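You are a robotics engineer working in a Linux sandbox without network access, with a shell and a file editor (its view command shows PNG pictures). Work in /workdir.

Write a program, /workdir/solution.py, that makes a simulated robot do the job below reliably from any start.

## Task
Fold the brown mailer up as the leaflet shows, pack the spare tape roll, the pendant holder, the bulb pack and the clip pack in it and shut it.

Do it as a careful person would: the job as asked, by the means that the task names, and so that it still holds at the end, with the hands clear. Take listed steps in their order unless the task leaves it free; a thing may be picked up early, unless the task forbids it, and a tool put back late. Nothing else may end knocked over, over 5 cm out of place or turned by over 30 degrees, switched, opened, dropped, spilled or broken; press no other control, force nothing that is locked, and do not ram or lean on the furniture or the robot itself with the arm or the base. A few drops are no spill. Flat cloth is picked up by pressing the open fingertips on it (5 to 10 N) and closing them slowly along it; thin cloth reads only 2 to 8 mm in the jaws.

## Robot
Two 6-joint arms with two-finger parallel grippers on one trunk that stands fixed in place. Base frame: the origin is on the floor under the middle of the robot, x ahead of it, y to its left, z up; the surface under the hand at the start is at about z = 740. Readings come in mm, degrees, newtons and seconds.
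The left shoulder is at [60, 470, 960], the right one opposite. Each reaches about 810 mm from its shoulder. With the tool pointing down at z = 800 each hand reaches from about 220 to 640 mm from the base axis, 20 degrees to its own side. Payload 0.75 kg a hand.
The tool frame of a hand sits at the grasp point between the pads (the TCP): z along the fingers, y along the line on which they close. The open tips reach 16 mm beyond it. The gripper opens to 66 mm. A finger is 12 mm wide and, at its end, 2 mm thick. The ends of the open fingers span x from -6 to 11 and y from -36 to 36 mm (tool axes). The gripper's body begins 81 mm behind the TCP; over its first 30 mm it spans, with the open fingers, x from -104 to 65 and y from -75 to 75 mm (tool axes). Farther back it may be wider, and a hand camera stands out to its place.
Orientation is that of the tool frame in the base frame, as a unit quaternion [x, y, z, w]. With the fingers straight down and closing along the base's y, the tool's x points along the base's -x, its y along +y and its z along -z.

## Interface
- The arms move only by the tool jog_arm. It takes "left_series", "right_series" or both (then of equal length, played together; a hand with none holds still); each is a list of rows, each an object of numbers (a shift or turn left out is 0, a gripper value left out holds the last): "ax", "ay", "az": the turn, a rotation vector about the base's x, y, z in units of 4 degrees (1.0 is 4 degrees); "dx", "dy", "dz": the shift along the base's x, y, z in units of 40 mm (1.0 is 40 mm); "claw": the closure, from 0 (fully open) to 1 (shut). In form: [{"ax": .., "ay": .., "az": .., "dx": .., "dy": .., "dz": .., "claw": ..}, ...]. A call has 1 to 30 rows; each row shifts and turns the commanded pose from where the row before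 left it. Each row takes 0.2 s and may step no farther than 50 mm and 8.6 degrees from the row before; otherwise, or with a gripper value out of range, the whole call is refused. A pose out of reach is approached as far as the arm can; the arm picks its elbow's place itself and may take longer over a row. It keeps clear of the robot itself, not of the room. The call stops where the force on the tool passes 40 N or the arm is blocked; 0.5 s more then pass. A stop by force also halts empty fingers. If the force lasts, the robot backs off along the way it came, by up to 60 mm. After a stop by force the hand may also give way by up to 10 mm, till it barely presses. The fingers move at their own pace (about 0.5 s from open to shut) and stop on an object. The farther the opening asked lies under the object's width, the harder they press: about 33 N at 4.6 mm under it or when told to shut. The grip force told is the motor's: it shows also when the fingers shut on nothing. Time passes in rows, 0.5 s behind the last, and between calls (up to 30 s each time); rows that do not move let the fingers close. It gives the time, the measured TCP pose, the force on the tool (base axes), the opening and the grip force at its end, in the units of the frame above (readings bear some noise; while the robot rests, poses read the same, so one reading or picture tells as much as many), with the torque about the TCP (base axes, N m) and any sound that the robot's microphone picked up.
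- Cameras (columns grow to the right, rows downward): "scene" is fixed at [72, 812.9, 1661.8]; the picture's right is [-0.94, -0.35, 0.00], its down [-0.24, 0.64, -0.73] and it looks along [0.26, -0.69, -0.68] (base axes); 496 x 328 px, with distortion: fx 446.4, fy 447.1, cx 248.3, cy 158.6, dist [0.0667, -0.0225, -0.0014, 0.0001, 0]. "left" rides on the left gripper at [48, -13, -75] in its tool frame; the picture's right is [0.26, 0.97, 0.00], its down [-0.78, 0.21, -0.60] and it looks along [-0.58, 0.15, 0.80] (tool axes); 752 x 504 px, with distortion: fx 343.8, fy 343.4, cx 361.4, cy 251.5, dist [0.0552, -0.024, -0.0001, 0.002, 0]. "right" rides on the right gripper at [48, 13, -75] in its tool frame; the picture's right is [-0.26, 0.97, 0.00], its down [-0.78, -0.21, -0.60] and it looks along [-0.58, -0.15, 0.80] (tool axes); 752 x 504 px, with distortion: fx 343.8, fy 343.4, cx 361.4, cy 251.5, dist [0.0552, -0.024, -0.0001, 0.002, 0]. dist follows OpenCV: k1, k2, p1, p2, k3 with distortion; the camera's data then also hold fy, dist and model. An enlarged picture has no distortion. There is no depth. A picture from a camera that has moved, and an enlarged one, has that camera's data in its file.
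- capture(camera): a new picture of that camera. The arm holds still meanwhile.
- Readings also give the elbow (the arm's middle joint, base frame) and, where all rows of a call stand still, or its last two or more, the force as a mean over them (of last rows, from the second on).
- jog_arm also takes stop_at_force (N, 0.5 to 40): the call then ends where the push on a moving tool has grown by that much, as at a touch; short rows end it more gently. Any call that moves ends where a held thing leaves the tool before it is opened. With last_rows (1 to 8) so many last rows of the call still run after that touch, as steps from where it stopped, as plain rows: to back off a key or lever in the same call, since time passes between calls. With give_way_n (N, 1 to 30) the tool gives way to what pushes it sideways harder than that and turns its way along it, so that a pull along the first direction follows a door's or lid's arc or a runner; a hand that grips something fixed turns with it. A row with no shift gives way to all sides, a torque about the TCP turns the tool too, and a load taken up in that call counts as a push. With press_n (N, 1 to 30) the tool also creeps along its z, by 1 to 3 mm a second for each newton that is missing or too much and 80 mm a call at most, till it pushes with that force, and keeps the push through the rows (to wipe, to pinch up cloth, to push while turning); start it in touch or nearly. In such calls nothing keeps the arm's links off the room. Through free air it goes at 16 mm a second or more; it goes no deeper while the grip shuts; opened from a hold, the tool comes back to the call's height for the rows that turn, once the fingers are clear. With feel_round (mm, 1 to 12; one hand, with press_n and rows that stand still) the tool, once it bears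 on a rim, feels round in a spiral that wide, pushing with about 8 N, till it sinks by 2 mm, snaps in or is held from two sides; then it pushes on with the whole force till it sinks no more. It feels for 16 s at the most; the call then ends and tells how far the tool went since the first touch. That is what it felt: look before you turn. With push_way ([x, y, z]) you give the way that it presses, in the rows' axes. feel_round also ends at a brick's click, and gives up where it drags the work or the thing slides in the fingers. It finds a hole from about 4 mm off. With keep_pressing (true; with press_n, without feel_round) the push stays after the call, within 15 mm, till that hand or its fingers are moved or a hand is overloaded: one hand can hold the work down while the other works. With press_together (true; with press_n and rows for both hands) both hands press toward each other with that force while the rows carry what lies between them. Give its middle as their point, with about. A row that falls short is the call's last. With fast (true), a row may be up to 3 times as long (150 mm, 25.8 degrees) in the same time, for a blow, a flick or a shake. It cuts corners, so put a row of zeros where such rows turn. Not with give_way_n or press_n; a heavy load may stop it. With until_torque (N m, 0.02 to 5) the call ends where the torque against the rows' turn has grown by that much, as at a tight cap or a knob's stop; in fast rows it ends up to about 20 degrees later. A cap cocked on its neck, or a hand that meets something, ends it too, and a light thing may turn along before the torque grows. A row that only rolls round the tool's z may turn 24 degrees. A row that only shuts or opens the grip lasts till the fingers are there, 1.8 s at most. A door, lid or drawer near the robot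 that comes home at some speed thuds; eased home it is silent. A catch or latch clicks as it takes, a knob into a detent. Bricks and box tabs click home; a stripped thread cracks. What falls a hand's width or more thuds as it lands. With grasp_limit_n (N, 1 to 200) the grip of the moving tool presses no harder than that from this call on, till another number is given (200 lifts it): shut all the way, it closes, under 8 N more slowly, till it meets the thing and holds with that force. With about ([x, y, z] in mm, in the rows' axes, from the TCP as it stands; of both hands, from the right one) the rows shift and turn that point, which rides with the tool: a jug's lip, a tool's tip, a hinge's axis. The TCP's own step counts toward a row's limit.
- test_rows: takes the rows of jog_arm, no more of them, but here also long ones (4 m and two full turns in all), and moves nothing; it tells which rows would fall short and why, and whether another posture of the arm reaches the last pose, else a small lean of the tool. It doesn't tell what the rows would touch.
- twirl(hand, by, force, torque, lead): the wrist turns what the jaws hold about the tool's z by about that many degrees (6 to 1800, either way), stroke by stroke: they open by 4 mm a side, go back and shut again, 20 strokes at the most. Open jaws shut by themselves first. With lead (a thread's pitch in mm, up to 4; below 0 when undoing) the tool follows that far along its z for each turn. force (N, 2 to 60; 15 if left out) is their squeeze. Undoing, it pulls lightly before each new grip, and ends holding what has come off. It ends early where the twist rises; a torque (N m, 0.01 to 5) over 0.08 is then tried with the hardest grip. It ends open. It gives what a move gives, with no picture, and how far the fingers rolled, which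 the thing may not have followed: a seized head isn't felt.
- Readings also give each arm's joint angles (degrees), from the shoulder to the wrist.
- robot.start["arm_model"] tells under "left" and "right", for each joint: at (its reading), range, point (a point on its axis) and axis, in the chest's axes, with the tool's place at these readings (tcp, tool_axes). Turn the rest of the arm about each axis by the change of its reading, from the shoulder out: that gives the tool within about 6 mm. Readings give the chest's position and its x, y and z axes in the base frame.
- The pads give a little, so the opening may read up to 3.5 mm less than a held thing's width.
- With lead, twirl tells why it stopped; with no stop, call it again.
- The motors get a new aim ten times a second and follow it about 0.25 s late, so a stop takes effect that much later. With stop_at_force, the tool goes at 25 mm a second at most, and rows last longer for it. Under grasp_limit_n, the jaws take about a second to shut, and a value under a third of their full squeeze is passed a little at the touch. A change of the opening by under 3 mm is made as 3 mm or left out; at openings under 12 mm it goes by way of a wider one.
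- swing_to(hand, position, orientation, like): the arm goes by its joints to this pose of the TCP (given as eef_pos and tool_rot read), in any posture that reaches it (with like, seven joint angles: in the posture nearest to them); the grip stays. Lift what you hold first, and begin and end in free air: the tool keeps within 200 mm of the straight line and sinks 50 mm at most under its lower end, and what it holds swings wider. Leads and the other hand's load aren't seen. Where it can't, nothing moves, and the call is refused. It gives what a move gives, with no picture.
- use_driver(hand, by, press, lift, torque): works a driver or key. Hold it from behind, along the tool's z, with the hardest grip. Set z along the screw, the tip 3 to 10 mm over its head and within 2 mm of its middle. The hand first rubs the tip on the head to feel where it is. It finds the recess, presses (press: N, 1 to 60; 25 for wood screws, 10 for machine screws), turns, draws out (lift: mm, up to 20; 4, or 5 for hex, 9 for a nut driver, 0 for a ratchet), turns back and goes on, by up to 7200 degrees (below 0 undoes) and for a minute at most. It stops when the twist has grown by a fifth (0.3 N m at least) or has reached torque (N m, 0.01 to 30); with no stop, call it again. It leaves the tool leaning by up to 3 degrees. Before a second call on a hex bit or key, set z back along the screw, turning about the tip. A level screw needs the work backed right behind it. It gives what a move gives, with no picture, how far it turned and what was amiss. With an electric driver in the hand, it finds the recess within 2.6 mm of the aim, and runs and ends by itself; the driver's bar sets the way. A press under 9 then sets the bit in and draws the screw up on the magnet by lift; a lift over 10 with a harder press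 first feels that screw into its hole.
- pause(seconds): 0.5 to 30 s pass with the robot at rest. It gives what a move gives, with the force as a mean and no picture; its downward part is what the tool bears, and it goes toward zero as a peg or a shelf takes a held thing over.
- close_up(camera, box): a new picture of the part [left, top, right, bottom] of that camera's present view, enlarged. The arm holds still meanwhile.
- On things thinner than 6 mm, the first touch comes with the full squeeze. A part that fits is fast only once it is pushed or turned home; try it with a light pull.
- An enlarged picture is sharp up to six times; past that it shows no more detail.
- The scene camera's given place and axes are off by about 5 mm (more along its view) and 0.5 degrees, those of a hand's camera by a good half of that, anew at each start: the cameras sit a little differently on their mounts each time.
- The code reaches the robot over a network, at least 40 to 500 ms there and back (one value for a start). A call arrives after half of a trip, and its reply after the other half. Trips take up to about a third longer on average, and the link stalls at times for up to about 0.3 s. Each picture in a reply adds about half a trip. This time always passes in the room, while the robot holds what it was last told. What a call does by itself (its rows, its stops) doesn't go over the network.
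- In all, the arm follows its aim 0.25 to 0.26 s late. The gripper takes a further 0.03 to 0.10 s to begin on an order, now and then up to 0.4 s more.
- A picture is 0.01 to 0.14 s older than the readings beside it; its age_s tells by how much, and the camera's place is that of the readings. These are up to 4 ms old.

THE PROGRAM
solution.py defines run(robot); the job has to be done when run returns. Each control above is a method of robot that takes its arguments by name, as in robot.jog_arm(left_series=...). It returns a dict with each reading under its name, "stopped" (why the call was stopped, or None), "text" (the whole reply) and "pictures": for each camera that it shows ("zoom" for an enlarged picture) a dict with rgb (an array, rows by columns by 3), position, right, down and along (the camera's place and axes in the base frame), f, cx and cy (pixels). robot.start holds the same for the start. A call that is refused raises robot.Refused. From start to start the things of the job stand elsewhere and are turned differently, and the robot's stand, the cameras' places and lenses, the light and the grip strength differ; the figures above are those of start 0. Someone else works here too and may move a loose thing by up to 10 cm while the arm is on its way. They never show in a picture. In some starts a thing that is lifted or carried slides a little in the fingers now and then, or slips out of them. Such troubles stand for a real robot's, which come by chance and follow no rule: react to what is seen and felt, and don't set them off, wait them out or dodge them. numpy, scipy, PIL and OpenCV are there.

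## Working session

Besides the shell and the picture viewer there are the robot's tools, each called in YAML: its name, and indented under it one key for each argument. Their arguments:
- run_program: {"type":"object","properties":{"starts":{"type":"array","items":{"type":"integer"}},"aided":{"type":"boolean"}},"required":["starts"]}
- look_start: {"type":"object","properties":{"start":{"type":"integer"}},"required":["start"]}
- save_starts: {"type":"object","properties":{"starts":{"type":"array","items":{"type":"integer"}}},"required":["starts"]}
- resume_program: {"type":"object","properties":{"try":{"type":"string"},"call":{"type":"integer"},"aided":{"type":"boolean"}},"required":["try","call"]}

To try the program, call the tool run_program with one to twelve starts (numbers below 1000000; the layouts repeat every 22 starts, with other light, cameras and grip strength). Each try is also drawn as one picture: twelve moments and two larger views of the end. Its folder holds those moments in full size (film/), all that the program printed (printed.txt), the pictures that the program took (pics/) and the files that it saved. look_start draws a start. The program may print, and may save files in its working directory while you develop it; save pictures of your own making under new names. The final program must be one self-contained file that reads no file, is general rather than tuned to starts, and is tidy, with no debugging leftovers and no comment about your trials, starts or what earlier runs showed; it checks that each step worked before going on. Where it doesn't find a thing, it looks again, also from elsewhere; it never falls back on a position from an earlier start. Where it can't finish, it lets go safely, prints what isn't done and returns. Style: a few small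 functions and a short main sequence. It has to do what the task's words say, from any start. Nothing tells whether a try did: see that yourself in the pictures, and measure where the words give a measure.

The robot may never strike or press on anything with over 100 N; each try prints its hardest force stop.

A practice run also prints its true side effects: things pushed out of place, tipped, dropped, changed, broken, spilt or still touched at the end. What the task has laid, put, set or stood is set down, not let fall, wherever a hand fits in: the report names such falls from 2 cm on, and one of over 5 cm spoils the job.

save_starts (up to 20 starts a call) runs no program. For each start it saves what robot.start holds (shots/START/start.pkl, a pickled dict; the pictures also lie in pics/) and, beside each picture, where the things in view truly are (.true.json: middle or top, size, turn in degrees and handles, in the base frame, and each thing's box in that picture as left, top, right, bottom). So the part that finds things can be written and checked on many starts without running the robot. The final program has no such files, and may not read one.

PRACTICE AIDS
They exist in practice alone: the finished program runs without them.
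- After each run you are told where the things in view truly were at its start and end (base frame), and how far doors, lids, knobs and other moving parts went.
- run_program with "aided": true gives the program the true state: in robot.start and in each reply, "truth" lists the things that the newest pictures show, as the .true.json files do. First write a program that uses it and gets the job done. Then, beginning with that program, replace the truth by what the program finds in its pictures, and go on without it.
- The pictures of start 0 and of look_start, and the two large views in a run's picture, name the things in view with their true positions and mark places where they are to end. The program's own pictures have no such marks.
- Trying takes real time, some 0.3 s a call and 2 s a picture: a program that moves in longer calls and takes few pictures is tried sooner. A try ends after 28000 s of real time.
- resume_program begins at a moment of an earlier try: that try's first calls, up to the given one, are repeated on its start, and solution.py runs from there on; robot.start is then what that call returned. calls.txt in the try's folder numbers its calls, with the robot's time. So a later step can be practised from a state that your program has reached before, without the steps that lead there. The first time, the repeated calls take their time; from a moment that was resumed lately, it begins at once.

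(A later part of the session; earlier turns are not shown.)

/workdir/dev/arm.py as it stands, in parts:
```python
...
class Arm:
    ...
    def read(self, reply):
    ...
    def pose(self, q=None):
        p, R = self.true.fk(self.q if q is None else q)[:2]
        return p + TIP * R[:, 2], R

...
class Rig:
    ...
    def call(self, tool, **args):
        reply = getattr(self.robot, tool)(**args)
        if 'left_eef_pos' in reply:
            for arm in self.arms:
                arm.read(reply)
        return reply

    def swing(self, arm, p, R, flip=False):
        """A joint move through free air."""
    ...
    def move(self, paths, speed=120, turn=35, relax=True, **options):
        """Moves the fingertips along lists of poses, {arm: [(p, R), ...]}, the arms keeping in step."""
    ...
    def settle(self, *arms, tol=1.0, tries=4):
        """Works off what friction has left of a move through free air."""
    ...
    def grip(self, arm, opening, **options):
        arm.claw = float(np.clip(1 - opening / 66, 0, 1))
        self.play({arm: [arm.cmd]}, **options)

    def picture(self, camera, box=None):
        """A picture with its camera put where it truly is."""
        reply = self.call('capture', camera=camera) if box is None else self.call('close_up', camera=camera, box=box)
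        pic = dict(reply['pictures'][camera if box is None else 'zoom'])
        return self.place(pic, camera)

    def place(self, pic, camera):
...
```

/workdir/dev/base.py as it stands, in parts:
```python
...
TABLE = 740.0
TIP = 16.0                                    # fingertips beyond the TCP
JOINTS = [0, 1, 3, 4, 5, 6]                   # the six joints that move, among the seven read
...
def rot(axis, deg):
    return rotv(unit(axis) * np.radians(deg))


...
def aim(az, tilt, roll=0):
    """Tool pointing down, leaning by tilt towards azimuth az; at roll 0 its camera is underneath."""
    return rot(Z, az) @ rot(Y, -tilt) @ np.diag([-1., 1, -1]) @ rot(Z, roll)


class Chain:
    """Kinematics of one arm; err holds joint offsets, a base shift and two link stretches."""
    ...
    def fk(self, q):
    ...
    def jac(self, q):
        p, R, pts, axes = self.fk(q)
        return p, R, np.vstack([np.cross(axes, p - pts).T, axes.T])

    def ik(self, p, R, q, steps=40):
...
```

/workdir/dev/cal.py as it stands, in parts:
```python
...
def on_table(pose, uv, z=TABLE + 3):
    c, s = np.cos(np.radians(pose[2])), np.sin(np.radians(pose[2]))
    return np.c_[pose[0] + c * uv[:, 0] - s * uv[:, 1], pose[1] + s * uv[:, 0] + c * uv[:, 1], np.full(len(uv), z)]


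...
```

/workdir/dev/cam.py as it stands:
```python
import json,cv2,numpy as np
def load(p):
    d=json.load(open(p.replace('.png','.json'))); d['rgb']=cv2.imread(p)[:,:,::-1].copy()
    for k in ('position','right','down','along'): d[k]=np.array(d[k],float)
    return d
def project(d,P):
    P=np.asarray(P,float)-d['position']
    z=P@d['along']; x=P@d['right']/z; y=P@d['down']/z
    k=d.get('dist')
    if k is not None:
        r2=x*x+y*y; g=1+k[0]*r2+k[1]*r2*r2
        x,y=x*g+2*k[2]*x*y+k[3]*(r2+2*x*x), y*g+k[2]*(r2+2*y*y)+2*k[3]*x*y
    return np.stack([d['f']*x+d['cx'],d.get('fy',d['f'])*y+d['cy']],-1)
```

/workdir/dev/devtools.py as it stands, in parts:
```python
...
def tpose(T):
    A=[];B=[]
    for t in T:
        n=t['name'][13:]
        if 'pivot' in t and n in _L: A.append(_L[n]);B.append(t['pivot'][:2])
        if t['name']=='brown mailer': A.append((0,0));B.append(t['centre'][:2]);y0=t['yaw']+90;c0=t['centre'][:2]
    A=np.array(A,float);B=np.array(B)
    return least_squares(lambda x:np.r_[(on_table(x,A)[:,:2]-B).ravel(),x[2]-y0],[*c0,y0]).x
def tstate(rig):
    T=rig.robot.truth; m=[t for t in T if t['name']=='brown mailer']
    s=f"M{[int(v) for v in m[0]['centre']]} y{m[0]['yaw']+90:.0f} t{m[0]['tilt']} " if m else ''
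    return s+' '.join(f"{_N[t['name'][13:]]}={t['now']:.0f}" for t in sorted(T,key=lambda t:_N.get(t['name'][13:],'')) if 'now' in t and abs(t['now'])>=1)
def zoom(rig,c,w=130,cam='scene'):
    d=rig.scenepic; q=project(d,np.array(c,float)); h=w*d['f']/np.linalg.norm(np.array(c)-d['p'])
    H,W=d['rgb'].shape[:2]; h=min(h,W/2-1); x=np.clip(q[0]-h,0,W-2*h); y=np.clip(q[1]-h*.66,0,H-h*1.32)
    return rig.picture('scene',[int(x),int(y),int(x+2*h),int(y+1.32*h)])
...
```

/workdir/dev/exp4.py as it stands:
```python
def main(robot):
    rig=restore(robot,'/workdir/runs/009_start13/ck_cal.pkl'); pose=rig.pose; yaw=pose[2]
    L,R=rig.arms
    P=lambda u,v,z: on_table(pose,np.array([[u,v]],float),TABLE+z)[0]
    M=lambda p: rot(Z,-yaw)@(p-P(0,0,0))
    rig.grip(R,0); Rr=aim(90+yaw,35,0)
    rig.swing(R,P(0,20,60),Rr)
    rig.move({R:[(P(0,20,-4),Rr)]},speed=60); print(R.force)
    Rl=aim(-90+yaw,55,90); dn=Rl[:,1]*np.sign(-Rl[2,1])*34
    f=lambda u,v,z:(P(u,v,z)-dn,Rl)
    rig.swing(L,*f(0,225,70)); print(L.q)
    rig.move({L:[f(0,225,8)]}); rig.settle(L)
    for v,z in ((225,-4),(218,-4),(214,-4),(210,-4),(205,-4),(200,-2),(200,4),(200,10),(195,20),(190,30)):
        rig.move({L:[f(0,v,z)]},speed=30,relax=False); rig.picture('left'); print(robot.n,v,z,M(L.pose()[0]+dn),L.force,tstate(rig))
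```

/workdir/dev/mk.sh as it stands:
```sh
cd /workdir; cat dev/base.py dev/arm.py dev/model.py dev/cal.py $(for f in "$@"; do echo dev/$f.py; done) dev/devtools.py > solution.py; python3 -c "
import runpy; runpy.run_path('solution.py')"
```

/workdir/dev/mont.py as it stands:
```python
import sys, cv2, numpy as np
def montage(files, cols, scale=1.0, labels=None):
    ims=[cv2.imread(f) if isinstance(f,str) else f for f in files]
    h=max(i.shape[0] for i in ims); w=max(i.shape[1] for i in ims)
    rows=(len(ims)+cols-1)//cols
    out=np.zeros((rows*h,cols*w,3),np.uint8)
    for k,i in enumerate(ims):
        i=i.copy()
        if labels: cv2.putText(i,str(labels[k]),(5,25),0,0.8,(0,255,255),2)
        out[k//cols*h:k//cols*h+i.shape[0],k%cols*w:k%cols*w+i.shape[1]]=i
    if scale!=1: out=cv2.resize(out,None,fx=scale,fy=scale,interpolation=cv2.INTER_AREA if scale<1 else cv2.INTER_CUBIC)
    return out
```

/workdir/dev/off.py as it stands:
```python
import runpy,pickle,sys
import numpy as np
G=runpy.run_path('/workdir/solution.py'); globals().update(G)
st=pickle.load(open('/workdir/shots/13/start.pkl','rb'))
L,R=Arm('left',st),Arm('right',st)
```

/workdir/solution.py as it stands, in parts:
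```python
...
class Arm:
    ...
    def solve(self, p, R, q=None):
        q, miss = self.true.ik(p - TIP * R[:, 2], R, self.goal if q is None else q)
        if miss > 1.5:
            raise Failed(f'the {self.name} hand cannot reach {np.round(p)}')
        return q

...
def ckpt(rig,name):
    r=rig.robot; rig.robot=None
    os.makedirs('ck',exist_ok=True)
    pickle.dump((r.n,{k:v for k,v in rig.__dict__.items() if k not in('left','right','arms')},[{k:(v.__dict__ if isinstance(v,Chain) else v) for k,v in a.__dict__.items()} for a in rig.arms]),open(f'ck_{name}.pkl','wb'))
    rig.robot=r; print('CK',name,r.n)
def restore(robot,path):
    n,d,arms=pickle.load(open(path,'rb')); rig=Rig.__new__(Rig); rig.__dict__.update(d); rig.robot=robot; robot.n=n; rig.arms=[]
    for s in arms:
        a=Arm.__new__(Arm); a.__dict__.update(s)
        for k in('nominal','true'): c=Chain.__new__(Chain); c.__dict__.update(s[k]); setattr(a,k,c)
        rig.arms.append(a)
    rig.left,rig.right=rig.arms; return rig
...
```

```bash
cd /workdir; ls runs/011_start13/film runs/011_start13/pics | head -40; python3 -c "
import sys,glob; sys.path.insert(0,'dev')
from mont import *
f=sorted(glob.glob('runs/011_start13/film/*.png')); g=sorted(glob.glob('runs/011_start13/pics/*left.png'))
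cv2.imwrite('v/a.png',montage([f[-3],g[-7]],2,1))"
```

```text
runs/011_start13/film:
00_46s.png
01_51s.png
02_51s.png
03_56s.png
04_56s.png
05_62s.png
06_62s.png
07_67s.png
08_67s.png
09_72s.png
10_72s.png
11_72s.png

runs/011_start13/pics:
056_left.json
056_left.png
058_left.json
058_left.png
060_left.json
060_left.png
062_left.json
062_left.png
064_left.json
064_left.png
067_left.json
067_left.png
069_left.json
069_left.png
071_left.json
071_left.png
073_left.json
073_left.png
075_left.json
075_left.png
```

View /workdir/v/a.png

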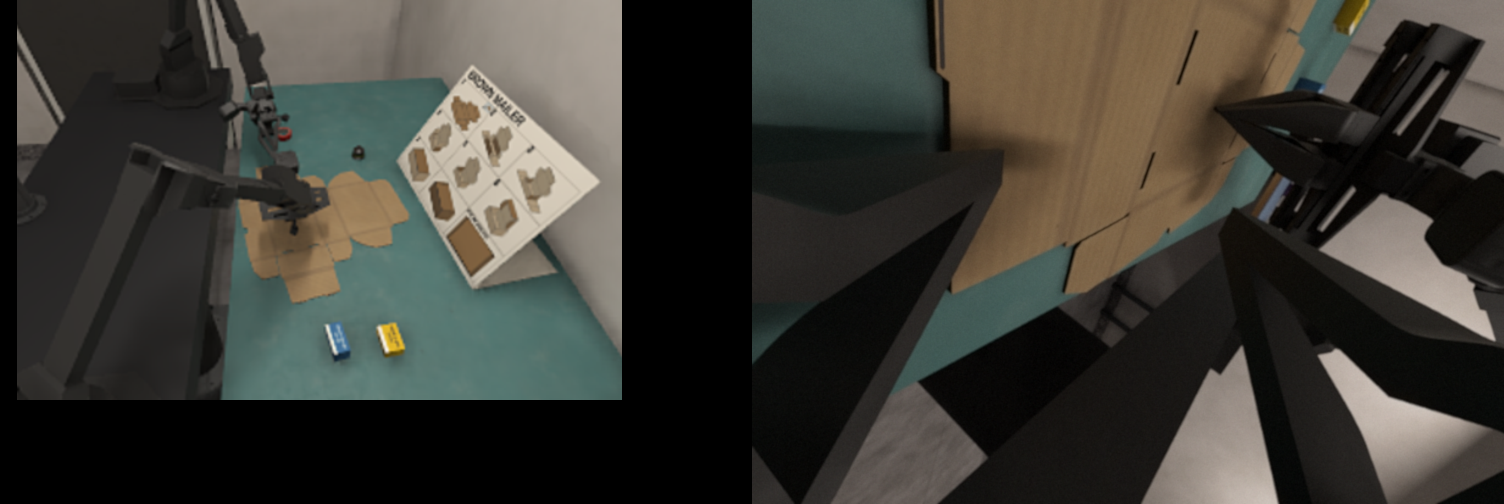

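```bash
cd /workdir; sed -i 's/aim(-90+yaw,55,90)/aim(-90+yaw,55,-90)/' dev/exp4.py; sed -i 's/((225,-4),(218,-4),(214,-4),(210,-4),(205,-4),(200,-2),(200,4),(200,10),(195,20),(190,30))/((225,-4),(218,-4),(214,-4),(210,-4),(205,-4),(200,-4),(200,0),(200,4),(200,10),(195,20),(190,30))/' dev/exp4.py; sh dev/mk.sh exp4
```

```text
(no output)
```

resume_program:
  try: "009_start13"
  call: 33
  aided: true

```text
start 13: the program ran to its end; ended at 73 s after 27 calls; force stops 5, the hardest at 62 N; side effects: none; picture: runs/012_start13/film.png
truly, at the start (base frame, mm): brown mailer middle [342.0, -2.0, 741.0], turned -79.0 degrees; spare tape roll middle [335.0, 346.0, 748.0], turned 62.0 degrees; brown mailer inside top [346.0, -1.0, 743.0], turned -79.0 degrees; pendant holder middle [542.0, 233.0, 756.0], turned -69.0 degrees; bulb pack middle [413.0, -310.0, 755.0], turned -80.0 degrees; clip pack middle [509.0, -315.0, 751.0], turned -84.0 degrees; brown mailer right outer wall middle [366.0, -122.0, 741.0], turned to -0.0 degrees (shut 90.0, open 0.0); brown mailer right front ear middle [282.0, -131.0, 741.0], turned to -0.0 degrees (shut 90.0, open 0.0); brown mailer right wall top middle [372.0, -154.0, 741.0], turned to 0.0 degrees (shut 90.0, open 0.0); brown mailer right inner wall middle [378.0, -185.0, 741.0], turned to 0.0 degrees (shut 90.0, open 0.0); brown mailer right back ear middle [447.0, -98.0, 741.0], turned to 0.0 degrees (shut 90.0, open 0.0); brown mailer front wall middle [259.0, -18.0, 741.0], turned to 0.0 degrees (shut 90.0, open 0.0); brown mailer back wall middle [427.0, 14.0, 741.0], turned to -0.0 degrees (shut 90.0, open 0.0); brown mailer right lid wing middle [529.0, -71.0, 741.0], turned to 0.0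 degrees (shut 90.0, open 0.0); brown mailer left front ear middle [238.0, 95.0, 741.0], turned to -0.0 degrees (shut 90.0, open 0.0); brown mailer left outer wall middle [319.0, 118.0, 741.0], turned to -0.0 degrees (shut 90.0, open 0.0)
truly, at the end (base frame, mm): brown mailer middle [348.0, -13.0, 742.0], turned -76.0 degrees; spare tape roll middle [335.0, 346.0, 748.0], turned 62.0 degrees; brown mailer inside top [352.0, -12.0, 743.0], turned -76.0 degrees; pendant holder middle [542.0, 233.0, 756.0], turned -69.0 degrees; bulb pack middle [413.0, -310.0, 755.0], turned -80.0 degrees; clip pack middle [509.0, -315.0, 751.0], turned -84.0 degrees; brown mailer left inner wall middle [304.0, 168.0, 742.0], turned to 0.0 degrees (shut 90.0, open 0.0); brown mailer left wall top middle [312.0, 137.0, 742.0], turned to 0.0 degrees (shut 90.0, open 0.0); brown mailer back wall middle [431.0, 7.0, 742.0], turned to -0.0 degrees (shut 90.0, open 0.0); brown mailer left outer wall middle [319.0, 106.0, 742.0], turned to -0.0 degrees (shut 90.0, open 0.0); brown mailer front wall middle [265.0, -33.0, 742.0], turned to 0.0 degrees (shut 90.0, open 0.0); brown mailer left back ear middle [403.0, 118.0, 742.0], turned to 0.0 degrees (shut 90.0, open 0.0); brown mailer left front ear middle [239.0, 79.0, 742.0], turned to 0.0 degrees (shut 90.0, open 0.0); brown mailer right outer wall middle [376.0, -132.0, 742.0], turned to -0.0 degrees (shut 90.0, open 0.0); brown mailer right back ear middle [456.0, -105.0, 742.0], turned to 0.0 degrees (shut 90.0, open 0.0); brown mailer lid middle [513.0, 26.0, 742.0], turned to 0.0 degrees (shut 90.0, open 0.0)
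truly, parts that move: brown mailer right outer wall turns from 90 (shut) to 0 (open) degrees: -0 at the start, -0 to -0 on the way, -0 at the end; brown mailer right front ear turns from 90 (shut) to 0 (open) degrees: -0 at the start, -0 to -0 on the way, 0 at the end; brown mailer right wall top turns from 90 (shut) to 0 (open) degrees: 0 at the start, 0 to 0 on the way, 0 at the end; brown mailer right inner wall turns from 90 (shut) to 0 (open) degrees: 0 at the start, 0 to 0 on the way, 0 at the end; brown mailer right back ear turns from 90 (shut) to 0 (open) degrees: 0 at the start, 0 to 0 on the way, 0 at the end; brown mailer front wall turns from 90 (shut) to 0 (open) degrees: 0 at the start, 0 to 0 on the way, 0 at the end; brown mailer back wall turns from 90 (shut) to 0 (open) degrees: -0 at the start, -0 to -0 on the way, -0 at the end; brown mailer right lid wing turns from 90 (shut) to 0 (open) degrees: 0 at the start, 0 to 0 on the way, 0 at the end
[0.4 1.1 2.5]
[ 24.7  12.1 146.4 108.4  45.2 -67.5]
40 225 -4 [  1.3 225.4  -0.2] [-11.   16.4  24.6] M[344, 2, 741] y11 t0 
  !stopped 41 stopped in row 2 (left hand): the force on the tool passed its limit at 53 N (the readings are from after the stop); the commanded pose is now the measured one
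42 218 -4 [  1.9 224.7   0.1] [-2.5  3.3  6. ] M[344, 2, 742] y11 t0 
  !stopped 43 stopped in row 2 (left hand): the force on the tool passed its limit at 62 N (the readings are from after the stop); the commanded pose is now the measured one
44 214 -4 [  3.3 223.5   0. ] [-2.6  3.8  8.1] M[344, 2, 742] y11 t0 
  !stopped 45 stopped in row 3 (left hand): the force on the tool passed its limit at 43 N (the readings are from after the stop); the commanded pose is now the measured one
46 210 -4 [  3.6 221.7   0.1] [-0.5  2.1  4.6] M[344, 2, 742] y11 t0 
  !stopped 47 stopped in row 3 (left hand): the force on the tool passed its limit at 57 N (the readings are from after the stop); the commanded pose is now the measured one
48 205 -4 [  4.6 220.1   0.2] [-1.7  2.5  5.3] M[344, 2, 742] y11 t0 
  !stopped 49 stopped in row 4 (left hand): the force on the tool passed its limit at 43 N (the readings are from after the stop); the commanded pose is now the measured one
50 200 -4 [  5.6 216.    0.2] [ 2.1 -4.4  0. ] M[345, -3, 742] y12 t0 
52 200 0 [  0.9 203.1   1. ] [-1.5  1.8 -2.6] M[348, -13, 742] y13 t0 
54 200 4 [ -1.9 203.8   2.1] [ 2.7 -2.4 -5.5] M[348, -13, 742] y14 t0 
56 200 10 [ -2.2 204.    7.7] [ 3.1 -1.5 -6.9] M[348, -13, 742] y14 t0 
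58 195 20 [ -0.9 198.7  19.5] [-0.7  0.6 -5.4] M[348, -13, 742] y14 t0 
60 190 30 [ -1.1 193.5  28.5] [-0.4  1.  -4.7] M[348, -13, 742] y14 t0
```

```bash
cd /workdir
cat > dev/stiff.py <<'EOF'
import sys; sys.path.insert(0,'/workdir/dev')
from base import *
np.set_printoptions(precision=2,suppress=True,linewidth=170)
D=[]
for run in ('runs/007_start21','runs/007_start12'):
    L=pickle.load(open(run+'/log.pkl','rb')); st=L[0][1]
    for h in ('left','right'):
        ch=Chain(st['arm_model'][h],np.array(st['chest position']))
        for tag,r in L:
            if tag[0]=='swing' and tag[1]==h:
                q=np.array(r[h+'_joint angles'])[JOINTS]; qc,e=ch.ik(tag[2],tag[3],q)
                D.append((ch.jac(q)[2],qc-q,ch.sag(q),np.array(r[h+'_force']),np.array(r[h+'_wrist_torque'])))
S=np.r_[1e-3,1e-3,1e-3,1,1,1]
for name in ('inv6','ls3of6','first3'):
    A=[];b=[];A2=[];b2=[]
    for J,e,sag,F,T in D:
        Jm=J*S[:,None]
        M={'inv6':np.linalg.inv(Jm.T)[:3],'ls3of6':np.linalg.pinv(Jm[:3].T),'first3':np.c_[np.linalg.inv(Jm[:3,:3].T),np.zeros((3,3))]}[name]
        A.append(np.c_[M*e,(M*sag)[:,1:5]]);b.append(F)
    A=np.vstack(A);b=np.hstack(b);s=np.linalg.lstsq(A,b,rcond=None)[0];print(name,np.std(b),np.std(b-A@s),s[:6]*57.3,s[6:]/s[1:5])
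for lam in (0.02,0.05,0.1,0.2):
  for w in (0.1,0.3,1):
    A=[];b=[]
    for J,e,sag,F,T in D:
        Jm=J*S[:,None]*np.r_[1,1,1,w,w,w][:,None]
        M=np.linalg.solve(Jm@Jm.T+lam**2*np.eye(6),Jm)*np.r_[1,1,1,w*5,w*5,w*5][:,None]
        A.append(np.c_[M*e,(M*sag)[:,1:5]]);b.append(np.r_[F,T*5])
    A=np.vstack(A);b=np.hstack(b);s=np.linalg.lstsq(A,b,rcond=None)[0];print(lam,w,(b-A@s).reshape(-1,6).std(0),s[:6]*57.3,s[6:]/s[1:5])
EOF
python3 dev/stiff.py
```

```text
inv6 4.224344541530148 1.154473133591345 [-39.46 -58.12 -76.63   2.05  23.5    1.21] [ 0.67  0.52 65.52  7.23]
ls3of6 4.224344541530148 1.6776653439627172 [   -11.89    -34.41   -258.01    -91.64    -14.79 -24880.74] [ 0.63  0.43 -1.34  8.4 ]
first3 4.224344541530148 1.6820548098314219 [   7.07  -27.84 -147.51    0.      0.      0.  ] [0.36 0.44 0.    nan]
0.02 0.1 [1.51 2.36 1.06 2.48 1.7  0.99] [-38.03 -43.15 -62.51   1.    36.13  -0.03] [ 0.65  0.47 11.63  5.3 ]
0.02 0.3 [1.64 2.57 1.05 2.56 1.72 0.98] [-38.54 -42.57 -50.82   1.24  32.16  -0.23] [0.64 0.48 7.35 5.18]
0.02 1 [1.66 2.6  1.05 2.57 1.72 0.97] [-38.47 -42.5  -49.27   1.27  31.65  -0.27] [0.64 0.48 6.83 5.15]
0.05 0.1 [1.2  1.91 1.16 2.   1.45 0.96] [ -27.27  -45.28 -116.59   -1.45   46.47   -1.1 ] [ 0.66  0.47 -7.06  5.61]
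0.05 0.3 [1.47 2.33 1.05 2.48 1.72 1.03] [-37.38 -43.92 -69.81   0.19  35.79   0.53] [ 0.64  0.42 16.22  5.54]
0.05 1 [1.54 2.43 1.04 2.54 1.75 1.02] [-36.87 -43.56 -61.93   0.14  33.01   0.44] [0.64 0.4  8.92 5.61]
0.1 0.1 [1.13 1.89 1.09 1.15 0.83 0.69] [ -11.34  -48.28 -216.01  -10.54   16.52   -8.79] [ 0.68  0.47 -1.56 11.16]
0.1 0.3 [1.25 2.06 1.05 2.15 1.59 1.11] [ -34.    -47.28 -126.3    -1.93   41.27    0.83] [0.64 0.41 8.35 5.66]
0.1 1 [1.38 2.29 1.04 2.39 1.72 1.15] [ -33.92  -45.01 -102.57   -3.13   35.93    1.88] [0.63 0.37 8.51 5.67]
0.2 0.1 [1.16 2.09 0.82 0.44 0.34 0.4 ] [ -19.19  -69.05 -389.17  -35.44  -63.57  -24.48] [ 0.75  0.48 -1.71  2.27]
0.2 0.3 [1.14 1.96 0.86 1.27 1.   1.06] [ -23.39  -65.03 -306.57   -8.57   13.39   -7.83] [ 0.72  0.42  4.15 10.92]
0.2 1 [1.26 2.21 0.95 1.94 1.45 1.42] [ -21.66  -58.46 -242.25  -12.17   20.37   -2.2 ] [0.7  0.33 5.57 6.86]/workdir/dev/stiff.py:20: RuntimeWarning: invalid value encountered in divide
  A=np.vstack(A);b=np.hstack(b);s=np.linalg.lstsq(A,b,rcond=None)[0];print(name,np.std(b),np.std(b-A@s),s[:6]*57.3,s[6:]/s[1:5])
```

```bash
cd /workdir; cat > dev/exp4.py <<'EOF'
def main(robot):
    rig=restore(robot,'/workdir/runs/009_start13/ck_cal.pkl'); pose=rig.pose; yaw=pose[2]
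    L,R=rig.arms
    P=lambda u,v,z: on_table(pose,np.array([[u,v]],float),TABLE+z)[0]
    M=lambda p: rot(Z,-yaw)@(p-P(0,0,0))
    rig.grip(R,0); Rr=aim(90+yaw,35,0)
    rig.swing(R,P(0,20,60),Rr)
    rig.move({R:[(P(0,20,-12),Rr)]},speed=60); print(R.force)
    Rl=aim(-90+yaw,45,-90); dn=Rl[:,1]*np.sign(-Rl[2,1])
    f=lambda u,v,z:(P(u,v,z)-dn*34,Rl)
    rig.swing(L,*f(0,222,70)); rig.picture('left'); pose[:]=tpose(robot.truth)
    rig.move({L:[f(0,219,6)]}); rig.settle(L)
    rig.move({L:[f(0,217,1.5)]}); rig.settle(L,tol=0.5)
    def rep(): rig.picture('left'); print(robot.n,L.opening,M(L.pose()[0]+dn*(L.opening/2+1)),L.force,tstate(rig))
    rep(); ckpt(rig,'edge')
    for o in (60,54,48,40,30,15,0):
        rig.grip(L,o); rep()
EOF
sh dev/mk.sh exp4
```

```text
(no output)
```

resume_program:
  try: "009_start13"
  call: 33
  aided: true

```text
start 13: the program ran to its end; ended at 73 s after 26 calls; force stops 0; side effects: spares is still touched; picture: runs/013_start13/film.png
truly, at the start (base frame, mm): brown mailer middle [342.0, -2.0, 741.0], turned -79.0 degrees; spare tape roll middle [335.0, 346.0, 748.0], turned 62.0 degrees; brown mailer inside top [346.0, -1.0, 743.0], turned -79.0 degrees; pendant holder middle [542.0, 233.0, 756.0], turned -69.0 degrees; bulb pack middle [413.0, -310.0, 755.0], turned -80.0 degrees; clip pack middle [509.0, -315.0, 751.0], turned -84.0 degrees; brown mailer right outer wall middle [366.0, -122.0, 741.0], turned to -0.0 degrees (shut 90.0, open 0.0); brown mailer right front ear middle [282.0, -131.0, 741.0], turned to -0.0 degrees (shut 90.0, open 0.0); brown mailer right wall top middle [372.0, -154.0, 741.0], turned to 0.0 degrees (shut 90.0, open 0.0); brown mailer right inner wall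 middle [378.0, -185.0, 741.0], turned to 0.0 degrees (shut 90.0, open 0.0); brown mailer right back ear middle [447.0, -98.0, 741.0], turned to 0.0 degrees (shut 90.0, open 0.0); brown mailer front wall middle [259.0, -18.0, 741.0], turned to 0.0 degrees (shut 90.0, open 0.0); brown mailer back wall middle [427.0, 14.0, 741.0], turned to -0.0 degrees (shut 90.0, open 0.0); brown mailer right lid wing middle [529.0, -71.0, 741.0], turned to 0.0 degrees (shut 90.0, open 0.0); brown mailer left front ear middle [238.0, 95.0, 741.0], turned to -0.0 degrees (shut 90.0, open 0.0); brown mailer left outer wall middle [319.0, 118.0, 741.0], turned to -0.0 degrees (shut 90.0, open 0.0)
truly, at the end (base frame, mm): brown mailer middle [346.0, 5.0, 741.0], turned -79.0 degrees; spare tape roll middle [335.0, 346.0, 748.0], turned 62.0 degrees; brown mailer inside top [350.0, 5.0, 743.0], turned -79.0 degrees; pendant holder middle [542.0, 233.0, 756.0], turned -69.0 degrees; bulb pack middle [413.0, -310.0, 755.0], turned -80.0 degrees; clip pack middle [509.0, -315.0, 751.0], turned -84.0 degrees; brown mailer left inner wall middle [312.0, 188.0, 742.0], turned to -0.0 degrees (shut 90.0, open 0.0); brown mailer left wall top middle [318.0, 157.0, 742.0], turned to -0.0 degrees (shut 90.0, open 0.0); brown mailer back wall middle [431.0, 21.0, 741.0], turned to 0.0 degrees (shut 90.0, open 0.0); brown mailer left outer wall middle [324.0, 125.0, 742.0], turned to 0.0 degrees (shut 90.0, open 0.0); brown mailer front wall middle [263.0, -11.0, 742.0], turned to 0.0 degrees (shut 90.0, open 0.0); brown mailer left back ear middle [408.0, 133.0, 742.0], turned to 0.0 degrees (shut 90.0, open 0.0); brown mailer left front ear middle [242.0, 102.0, 742.0], turned to 0.0 degrees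 (shut 90.0, open 0.0); brown mailer right outer wall middle [369.0, -116.0, 742.0], turned to 0.0 degrees (shut 90.0, open 0.0); brown mailer right back ear middle [451.0, -92.0, 742.0], turned to 0.0 degrees (shut 90.0, open 0.0); brown mailer right front ear middle [285.0, -124.0, 742.0], turned to 0.0 degrees (shut 90.0, open 0.0)
truly, parts that move: brown mailer right outer wall turns from 90 (shut) to 0 (open) degrees: -0 at the start, -0 to -0 on the way, 0 at the end; brown mailer right front ear turns from 90 (shut) to 0 (open) degrees: -0 at the start, -0 to -0 on the way, 0 at the end; brown mailer right wall top turns from 90 (shut) to 0 (open) degrees: 0 at the start, 0 to 0 on the way, 0 at the end; brown mailer right inner wall turns from 90 (shut) to 0 (open) degrees: 0 at the start, 0 to 0 on the way, 0 at the end; brown mailer right back ear turns from 90 (shut) to 0 (open) degrees: 0 at the start, 0 to 0 on the way, 0 at the end; brown mailer front wall turns from 90 (shut) to 0 (open) degrees: 0 at the start, 0 to 0 on the way, 0 at the end; brown mailer back wall turns from 90 (shut) to 0 (open) degrees: -0 at the start, -0 to -0 on the way, 0 at the end; brown mailer right lid wing turns from 90 (shut) to 0 (open) degrees: 0 at the start, 0 to 0 on the way, 0 at the end
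[-5.3 -5.9 13.3]
45 65.9 [  1.6 216.3   1.8] [-0.9  0.3 -0.9] M[346, 5, 741] y11 t0 
CK edge 45
47 60.0 [  1.6 214.1   4. ] [-0.9  0.4  0. ] M[346, 5, 741] y11 t0 
49 54.0 [  1.7 211.9   6.2] [ 0.2  0.5 -0.9] M[346, 5, 741] y11 t0 
51 48.1 [  1.8 209.8   8.3] [ 0.1  0.5 -0.5] M[346, 5, 741] y11 t0 
53 40.1 [  1.9 206.9  11.2] [-0.5  0.1  0.1] M[346, 5, 741] y11 t0 
55 30.0 [  2.3 203.2  15. ] [ 1.6  0.3 -0.7] M[346, 5, 741] y11 t0 
57 15.0 [  2.7 197.8  20.4] [ 1.3  0.2 -0.4] M[346, 5, 741] y11 t0 
59 0.0 [  3.  192.5  25.8] [ 1.2 -0.7 -0.5] M[346, 5, 741] y11 t0
```

```bash
cd /workdir; python3 -c "
import sys,glob; sys.path.insert(0,'dev')
from mont import *
g=sorted(glob.glob('runs/013_start13/pics/*left.png'))
cv2.imwrite('v/a.png',montage([cv2.imread(x)[90:230,170:370] for x in g[1:4]],3,2.5))"
```

```text
(no output)
```

View /workdir/v/a.png

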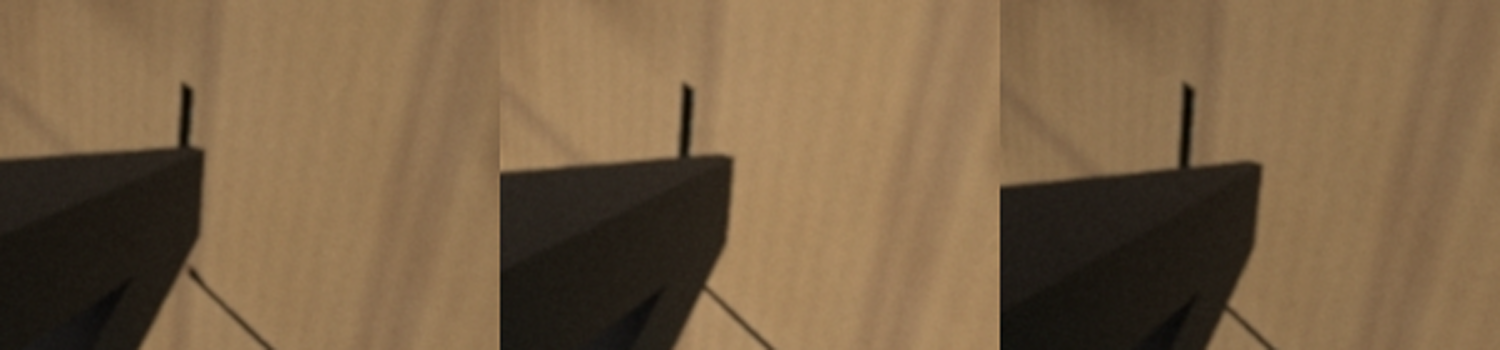

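```bash
cd /workdir; cat > dev/exp4.py <<'EOF'
def main(robot):
    rig=restore(robot,'/workdir/runs/013_start13/ck_edge.pkl'); pose=rig.pose; yaw=pose[2]
    L,R=rig.arms
    P=lambda u,v,z: on_table(pose,np.array([[u,v]],float),TABLE+z)[0]
    M=lambda p: rot(Z,-yaw)@(p-P(0,0,0))
    Rl=aim(-90+yaw,45,-90); dn=Rl[:,1]*np.sign(-Rl[2,1])
    f=lambda u,v,z:(P(u,v,z)-dn*34,Rl)
    def rep(): rig.picture('left',[400,130,580,250]); print(robot.n,L.opening,M(L.pose()[0]+dn*(L.opening/2+1)),L.force,tstate(rig))
    rig.move({L:[f(0,217,0.5)]}); rep()
    rig.move({L:[f(0,213,0.5)]}); rep()
    for o in (60,54,48,40,30,15,0):
        rig.grip(L,o); rep()
EOF
sh dev/mk.sh exp4
```

```text
(no output)
```

resume_program:
  try: "013_start13"
  call: 45
  aided: true

```text
start 13: the program ran to its end; ended at 76 s after 18 calls; force stops 0; side effects: spares is still touched; picture: runs/014_start13/film.png
truly, at the start (base frame, mm): brown mailer middle [342.0, -2.0, 741.0], turned -79.0 degrees; spare tape roll middle [335.0, 346.0, 748.0], turned 62.0 degrees; brown mailer inside top [346.0, -1.0, 743.0], turned -79.0 degrees; pendant holder middle [542.0, 233.0, 756.0], turned -69.0 degrees; bulb pack middle [413.0, -310.0, 755.0], turned -80.0 degrees; clip pack middle [509.0, -315.0, 751.0], turned -84.0 degrees; brown mailer right outer wall middle [366.0, -122.0, 741.0], turned to -0.0 degrees (shut 90.0, open 0.0); brown mailer right front ear middle [282.0, -131.0, 741.0], turned to -0.0 degrees (shut 90.0, open 0.0); brown mailer right wall top middle [372.0, -154.0, 741.0], turned to 0.0 degrees (shut 90.0, open 0.0); brown mailer right inner wall middle [378.0, -185.0, 741.0], turned to 0.0 degrees (shut 90.0, open 0.0); brown mailer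 right back ear middle [447.0, -98.0, 741.0], turned to 0.0 degrees (shut 90.0, open 0.0); brown mailer front wall middle [259.0, -18.0, 741.0], turned to 0.0 degrees (shut 90.0, open 0.0); brown mailer back wall middle [427.0, 14.0, 741.0], turned to -0.0 degrees (shut 90.0, open 0.0); brown mailer right lid wing middle [529.0, -71.0, 741.0], turned to 0.0 degrees (shut 90.0, open 0.0); brown mailer left front ear middle [238.0, 95.0, 741.0], turned to -0.0 degrees (shut 90.0, open 0.0); brown mailer left outer wall middle [319.0, 118.0, 741.0], turned to -0.0 degrees (shut 90.0, open 0.0)
truly, at the end (base frame, mm): brown mailer middle [352.0, -6.0, 741.0], turned -78.0 degrees; spare tape roll middle [335.0, 346.0, 748.0], turned 62.0 degrees; brown mailer inside top [356.0, -5.0, 743.0], turned -78.0 degrees; pendant holder middle [542.0, 233.0, 756.0], turned -69.0 degrees; bulb pack middle [413.0, -310.0, 755.0], turned -80.0 degrees; clip pack middle [509.0, -315.0, 751.0], turned -84.0 degrees; brown mailer left inner wall middle [314.0, 177.0, 743.0], turned to 0.4 degrees (shut 90.0, open 0.0); brown mailer left wall top middle [321.0, 145.0, 742.0], turned to 0.5 degrees (shut 90.0, open 0.0); brown mailer back wall middle [436.0, 11.0, 742.0], turned to 0.0 degrees (shut 90.0, open 0.0); brown mailer front wall middle [268.0, -23.0, 742.0], turned to 0.0 degrees (shut 90.0, open 0.0); brown mailer left outer wall middle [327.0, 114.0, 742.0], turned to 0.4 degrees (shut 90.0, open 0.0); brown mailer left back ear middle [411.0, 123.0, 742.0], turned to 0.2 degrees (shut 90.0, open 0.0); brown mailer left front ear middle [246.0, 89.0, 742.0], turned to 0.3 degrees (shut 90.0, open 0.0); brown mailer right outer wall middle [377.0, -126.0, 742.0], turned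 to 0.0 degrees (shut 90.0, open 0.0); brown mailer right back ear middle [458.0, -102.0, 742.0], turned to 0.0 degrees (shut 90.0, open 0.0); brown mailer right front ear middle [293.0, -136.0, 742.0], turned to 0.0 degrees (shut 90.0, open 0.0)
truly, parts that move: brown mailer right outer wall turns from 90 (shut) to 0 (open) degrees: -0 at the start, -0 to -0 on the way, 0 at the end; brown mailer right front ear turns from 90 (shut) to 0 (open) degrees: -0 at the start, -0 to -0 on the way, 0 at the end; brown mailer right wall top turns from 90 (shut) to 0 (open) degrees: 0 at the start, 0 to 0 on the way, 0 at the end; brown mailer right inner wall turns from 90 (shut) to 0 (open) degrees: 0 at the start, 0 to 0 on the way, 0 at the end; brown mailer right back ear turns from 90 (shut) to 0 (open) degrees: 0 at the start, 0 to 0 on the way, 0 at the end; brown mailer front wall turns from 90 (shut) to 0 (open) degrees: 0 at the start, 0 to 0 on the way, 0 at the end; brown mailer back wall turns from 90 (shut) to 0 (open) degrees: -0 at the start, -0 to -0 on the way, 0 at the end; brown mailer right lid wing turns from 90 (shut) to 0 (open) degrees: 0 at the start, 0 to 0 on the way, 0 at the end
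47 65.9 [  2.4 215.8   0.6] [ 3.5 -0.4 -1.6] M[346, 5, 741] y11 t0 
49 65.9 [  2.6 214.3   0.3] [2.  6.5 2.2] M[347, 4, 741] y11 t0 
51 60.6 [  1.8 213.5   1.1] [ 0.4  4.  -0.2] M[347, 3, 741] y11 t0 
53 54.1 [  1.4 211.9   3. ] [-0.6  4.2 -0.6] M[348, 2, 741] y11 t0 
55 48.8 [  1.5 210.4   4.6] [ 1.   4.9 -0.5] M[349, 1, 741] y11 t0 innerL=1 topL=1
57 40.3 [  1.1 208.    7.1] [-0.5  4.7 -1.9] M[350, -1, 741] y11 t0 innerL=3 topL=2
59 31.2 [  1.7 204.5  10.9] [-1.2  7.   0.7] M[351, -4, 741] y12 t0 innerL=5 topL=4
61 15.2 [ -0.8 197.7  16.5] [-1.1  0.7 -1.6] M[352, -6, 741] y12 t0 
63 0.0 [ -0.5 190.9  22.4] [ 0.5  0.9 -1.1] M[352, -6, 741] y12 t0
```

```bash
cd /workdir; python3 -c "
import sys,glob; sys.path.insert(0,'dev')
from mont import *
g=sorted(glob.glob('runs/014_start13/pics/*zoom.png'))
cv2.imwrite('v/a.png',montage([(255*(cv2.imread(x)/255)**.6).astype(np.uint8) for x in g[1:7]],3,.6))"
```

```text
(no output)
```

View /workdir/v/a.png

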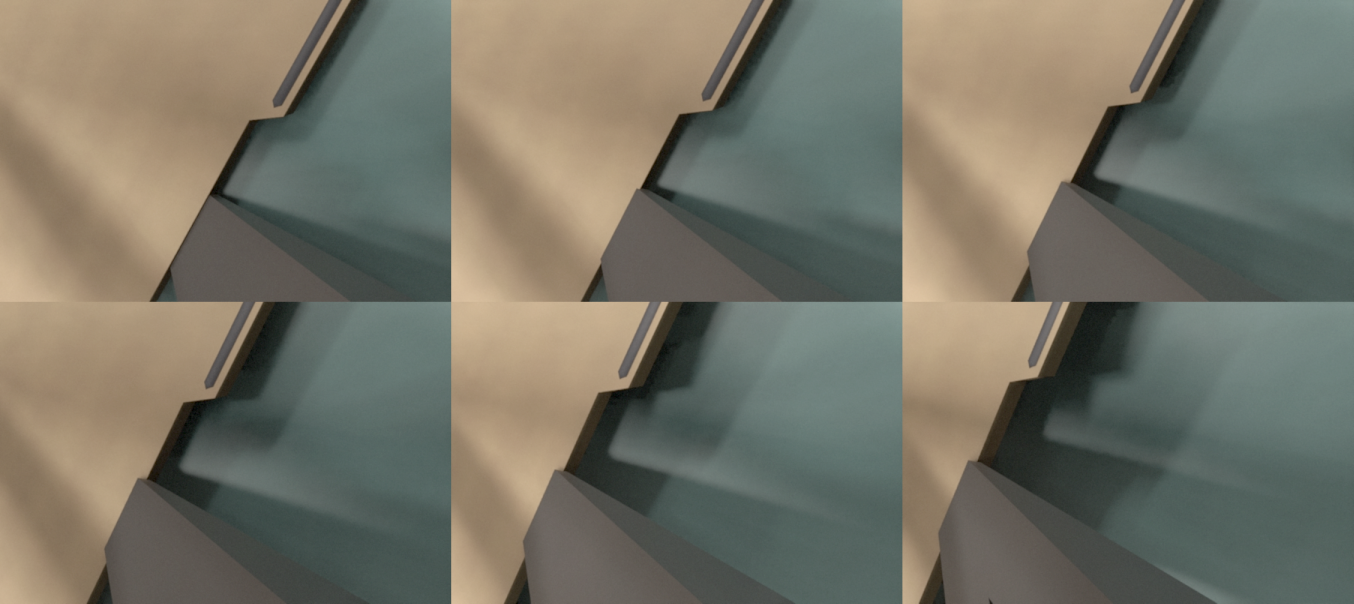

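```bash
cd /workdir; cat > dev/tipfit.py <<'EOF'
exec(open('/workdir/dev/off.py').read())
import glob,json,cv2
sys.path.insert(0,'dev')
import cam
rig=restore(type('a',(),{})(),'/workdir/runs/013_start13/ck_edge.pkl'); L=rig.left
log=pickle.load(open('runs/013_start13/log.pkl','rb'))
fs=sorted(glob.glob('runs/013_start13/pics/*left.png')); k=0; ims=[]
for n,tool,a,r in log:
    if 'left_eef_pos' in r: L.read(r)
    if tool=='capture':
        d=rig.place(cam.load(fs[k]),'left'); k+=1
        if k in (1,6,8):
            p,R=L.true.fk(L.q)[:2]; im=(255*(d['rgb'][:,:,::-1]/255)**.5).astype(np.uint8); S=6
            for sg in (1,-1):
                c=project(d,p+R@[0,sg*L.opening/2,16]); x0,y0=int(c[0]-40),int(c[1]-35)
                o=cv2.resize(im[y0:y0+70,x0:x0+80],None,fx=S,fy=S,interpolation=cv2.INTER_CUBIC)
                pts=[[x,sg*(L.opening/2+y),z] for x,y,z in ((6,0,16),(-6,0,16),(-6,2,16),(6,2,16),(6,0,16),(6+3.1,.8,6),(6+3.1,6.2,6),(6,2,16))]
                q=(project(d,p+np.array(pts)@R.T)-[x0,y0]+.5)*S
                cv2.polylines(o,[q.astype(np.int32)],False,(0,255,255),1); ims.append(o)
from mont import montage
cv2.imwrite('v/a.png',montage([ims[i] for i in (0,2,4,1,3,5)],3,1))
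EOF
python3 dev/tipfit.py
```

```text
(no output)
```

View /workdir/v/a.png

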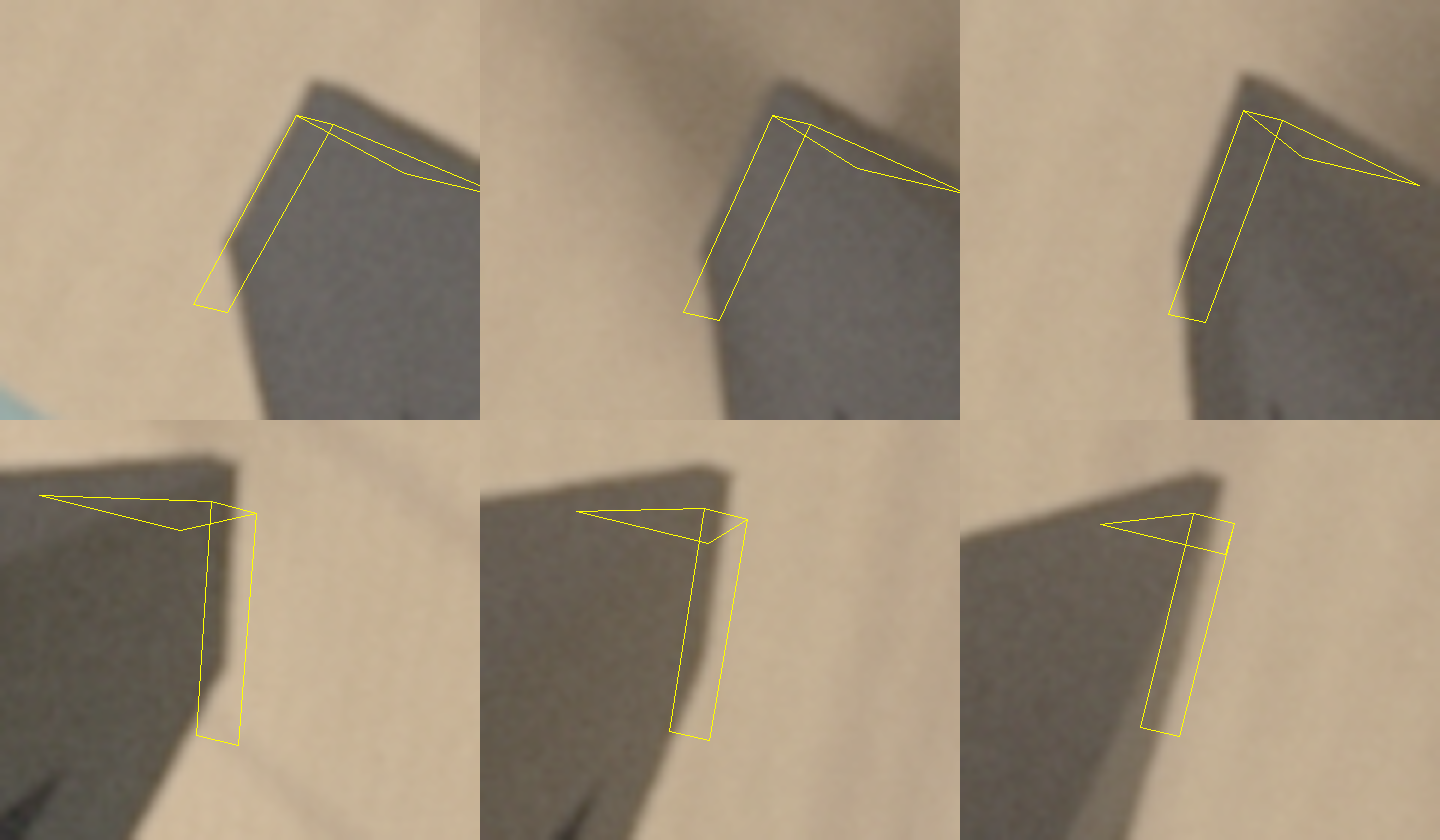

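```bash
cd /workdir; python3 -c "
import sys,glob; sys.path.insert(0,'dev')
from mont import *
g=sorted(glob.glob('runs/014_start13/pics/*zoom.png'))
cv2.imwrite('v/a.png',montage([(255*(cv2.imread(g[i])[230:490,230:490]/255)**.5).astype(np.uint8) for i in (0,1,5)],3,2))"
```

```text
(no output)
```

View /workdir/v/a.png

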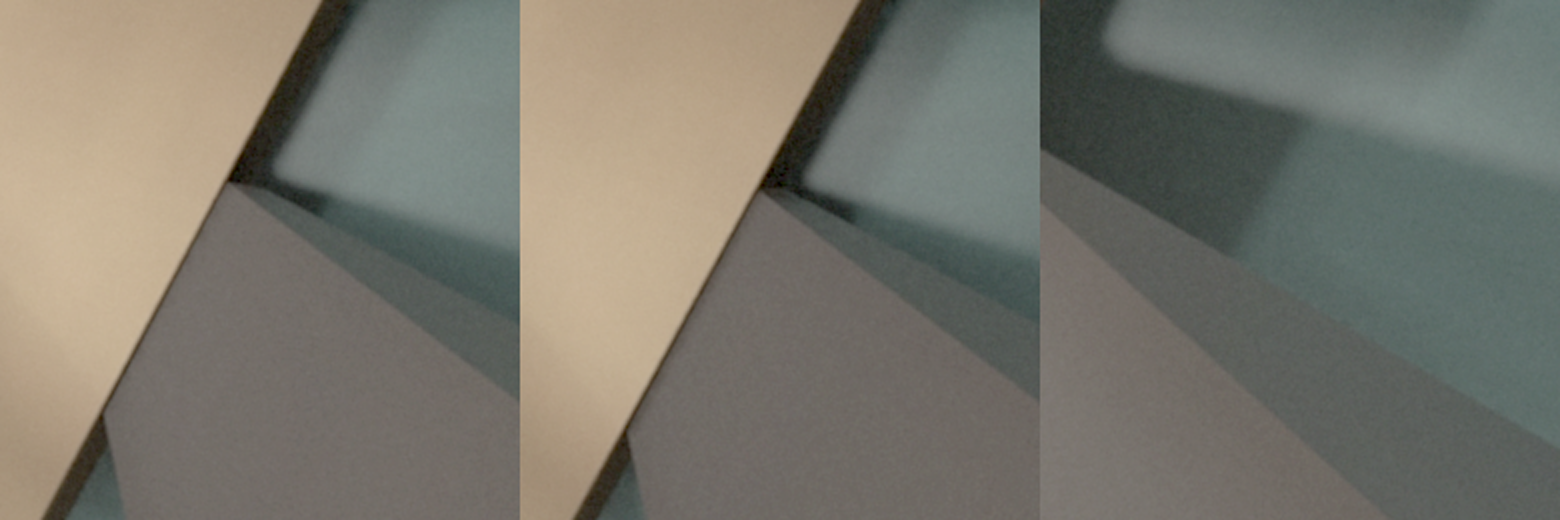

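```bash
cd /workdir
python3 -c "
import pickle
for n,t,a,r in pickle.load(open('runs/014_start13/log.pkl','rb')):
    if 'right_eef_pos' in r: print(r['time_s'],r['right_eef_pos'],r['right_force'])
"
python3 - <<'EOF'
s=open('/workdir/dev/base.py').read()
s=s.replace("TIP = 16.0                                    # fingertips beyond the TCP","TIP = np.array([2.9, 0, 16])                  # the middle of the fingertips in the tool frame")
open('/workdir/dev/base.py','w').write(s)
s=open('/workdir/dev/arm.py').read()
s=s.replace("TIP * R[:, 2]","R @ TIP")
open('/workdir/dev/arm.py','w').write(s)
EOF
cat > dev/exp4.py <<'EOF'
def main(robot):
    rig=restore(robot,'/workdir/runs/009_start13/ck_cal.pkl'); pose=rig.pose; yaw=pose[2]
    L,R=rig.arms
    P=lambda u,v,z: on_table(pose,np.array([[u,v]],float),TABLE+z)[0]
    M=lambda p: rot(Z,-yaw)@(p-P(0,0,0))
    rig.grip(R,0); Rr=aim(90+yaw,35,0)
    rig.swing(R,P(0,-20,60),Rr)
    rig.move({R:[(P(0,-20,-18),Rr)]},speed=60); print(R.force)
    Rl=aim(-90+yaw,15,-90); dn=Rl[:,1]*np.sign(-Rl[2,1])
    f=lambda u,v,z:(P(u,v,z)-dn*33,Rl)
    rig.swing(L,*f(0,222,70)); rig.picture('left'); pose[:]=tpose(robot.truth)
    rig.move({L:[f(0,219,6)]}); rig.settle(L)
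    rig.move({L:[f(0,217,0.7)]}); rig.settle(L,tol=0.5)
    def rep(): rig.picture('left'); print(robot.n,L.opening,M(L.pose()[0]+dn*(L.opening/2)),L.force,tstate(rig))
    rep(); ckpt(rig,'edge')
    arc=lambda a,r:f(0,155+r*np.cos(np.radians(a)),r*np.sin(np.radians(a)))
    rig.move({L:[f(0,212,0.3)]+[arc(a,55) for a in (5,10,20,30,40)]},speed=40,relax=False); rep()
    rig.move({L:[arc(a,53) for a in (50,60,70)]},speed=40,relax=False); rep()
    rig.move({L:[arc(40,80)]},speed=60); rep()
    rig.call('pause',seconds=10); rep()
EOF
sh dev/mk.sh exp4
```

```text
65.6 [347.6, 17.8, 764.0] [-1.3, -2.5, 9.5]
67.1 [348.0, 17.5, 764.0] [-1.6, -3.5, 10.8]
68.3 [348.0, 17.5, 764.0] [-1.2, -1.8, 9.4]
69.6 [348.4, 17.2, 764.0] [0.7, -0.9, 8.6]
70.8 [348.9, 16.7, 763.9] [-0.1, -2.4, 9.3]
72.0 [349.4, 16.3, 763.9] [0.0, -2.8, 9.0]
73.3 [350.6, 15.7, 764.2] [0.2, -4.0, 8.1]
74.5 [350.8, 15.6, 764.2] [-0.2, -2.8, 9.1]
75.8 [350.9, 15.7, 764.1] [0.3, -3.2, 10.0]
```

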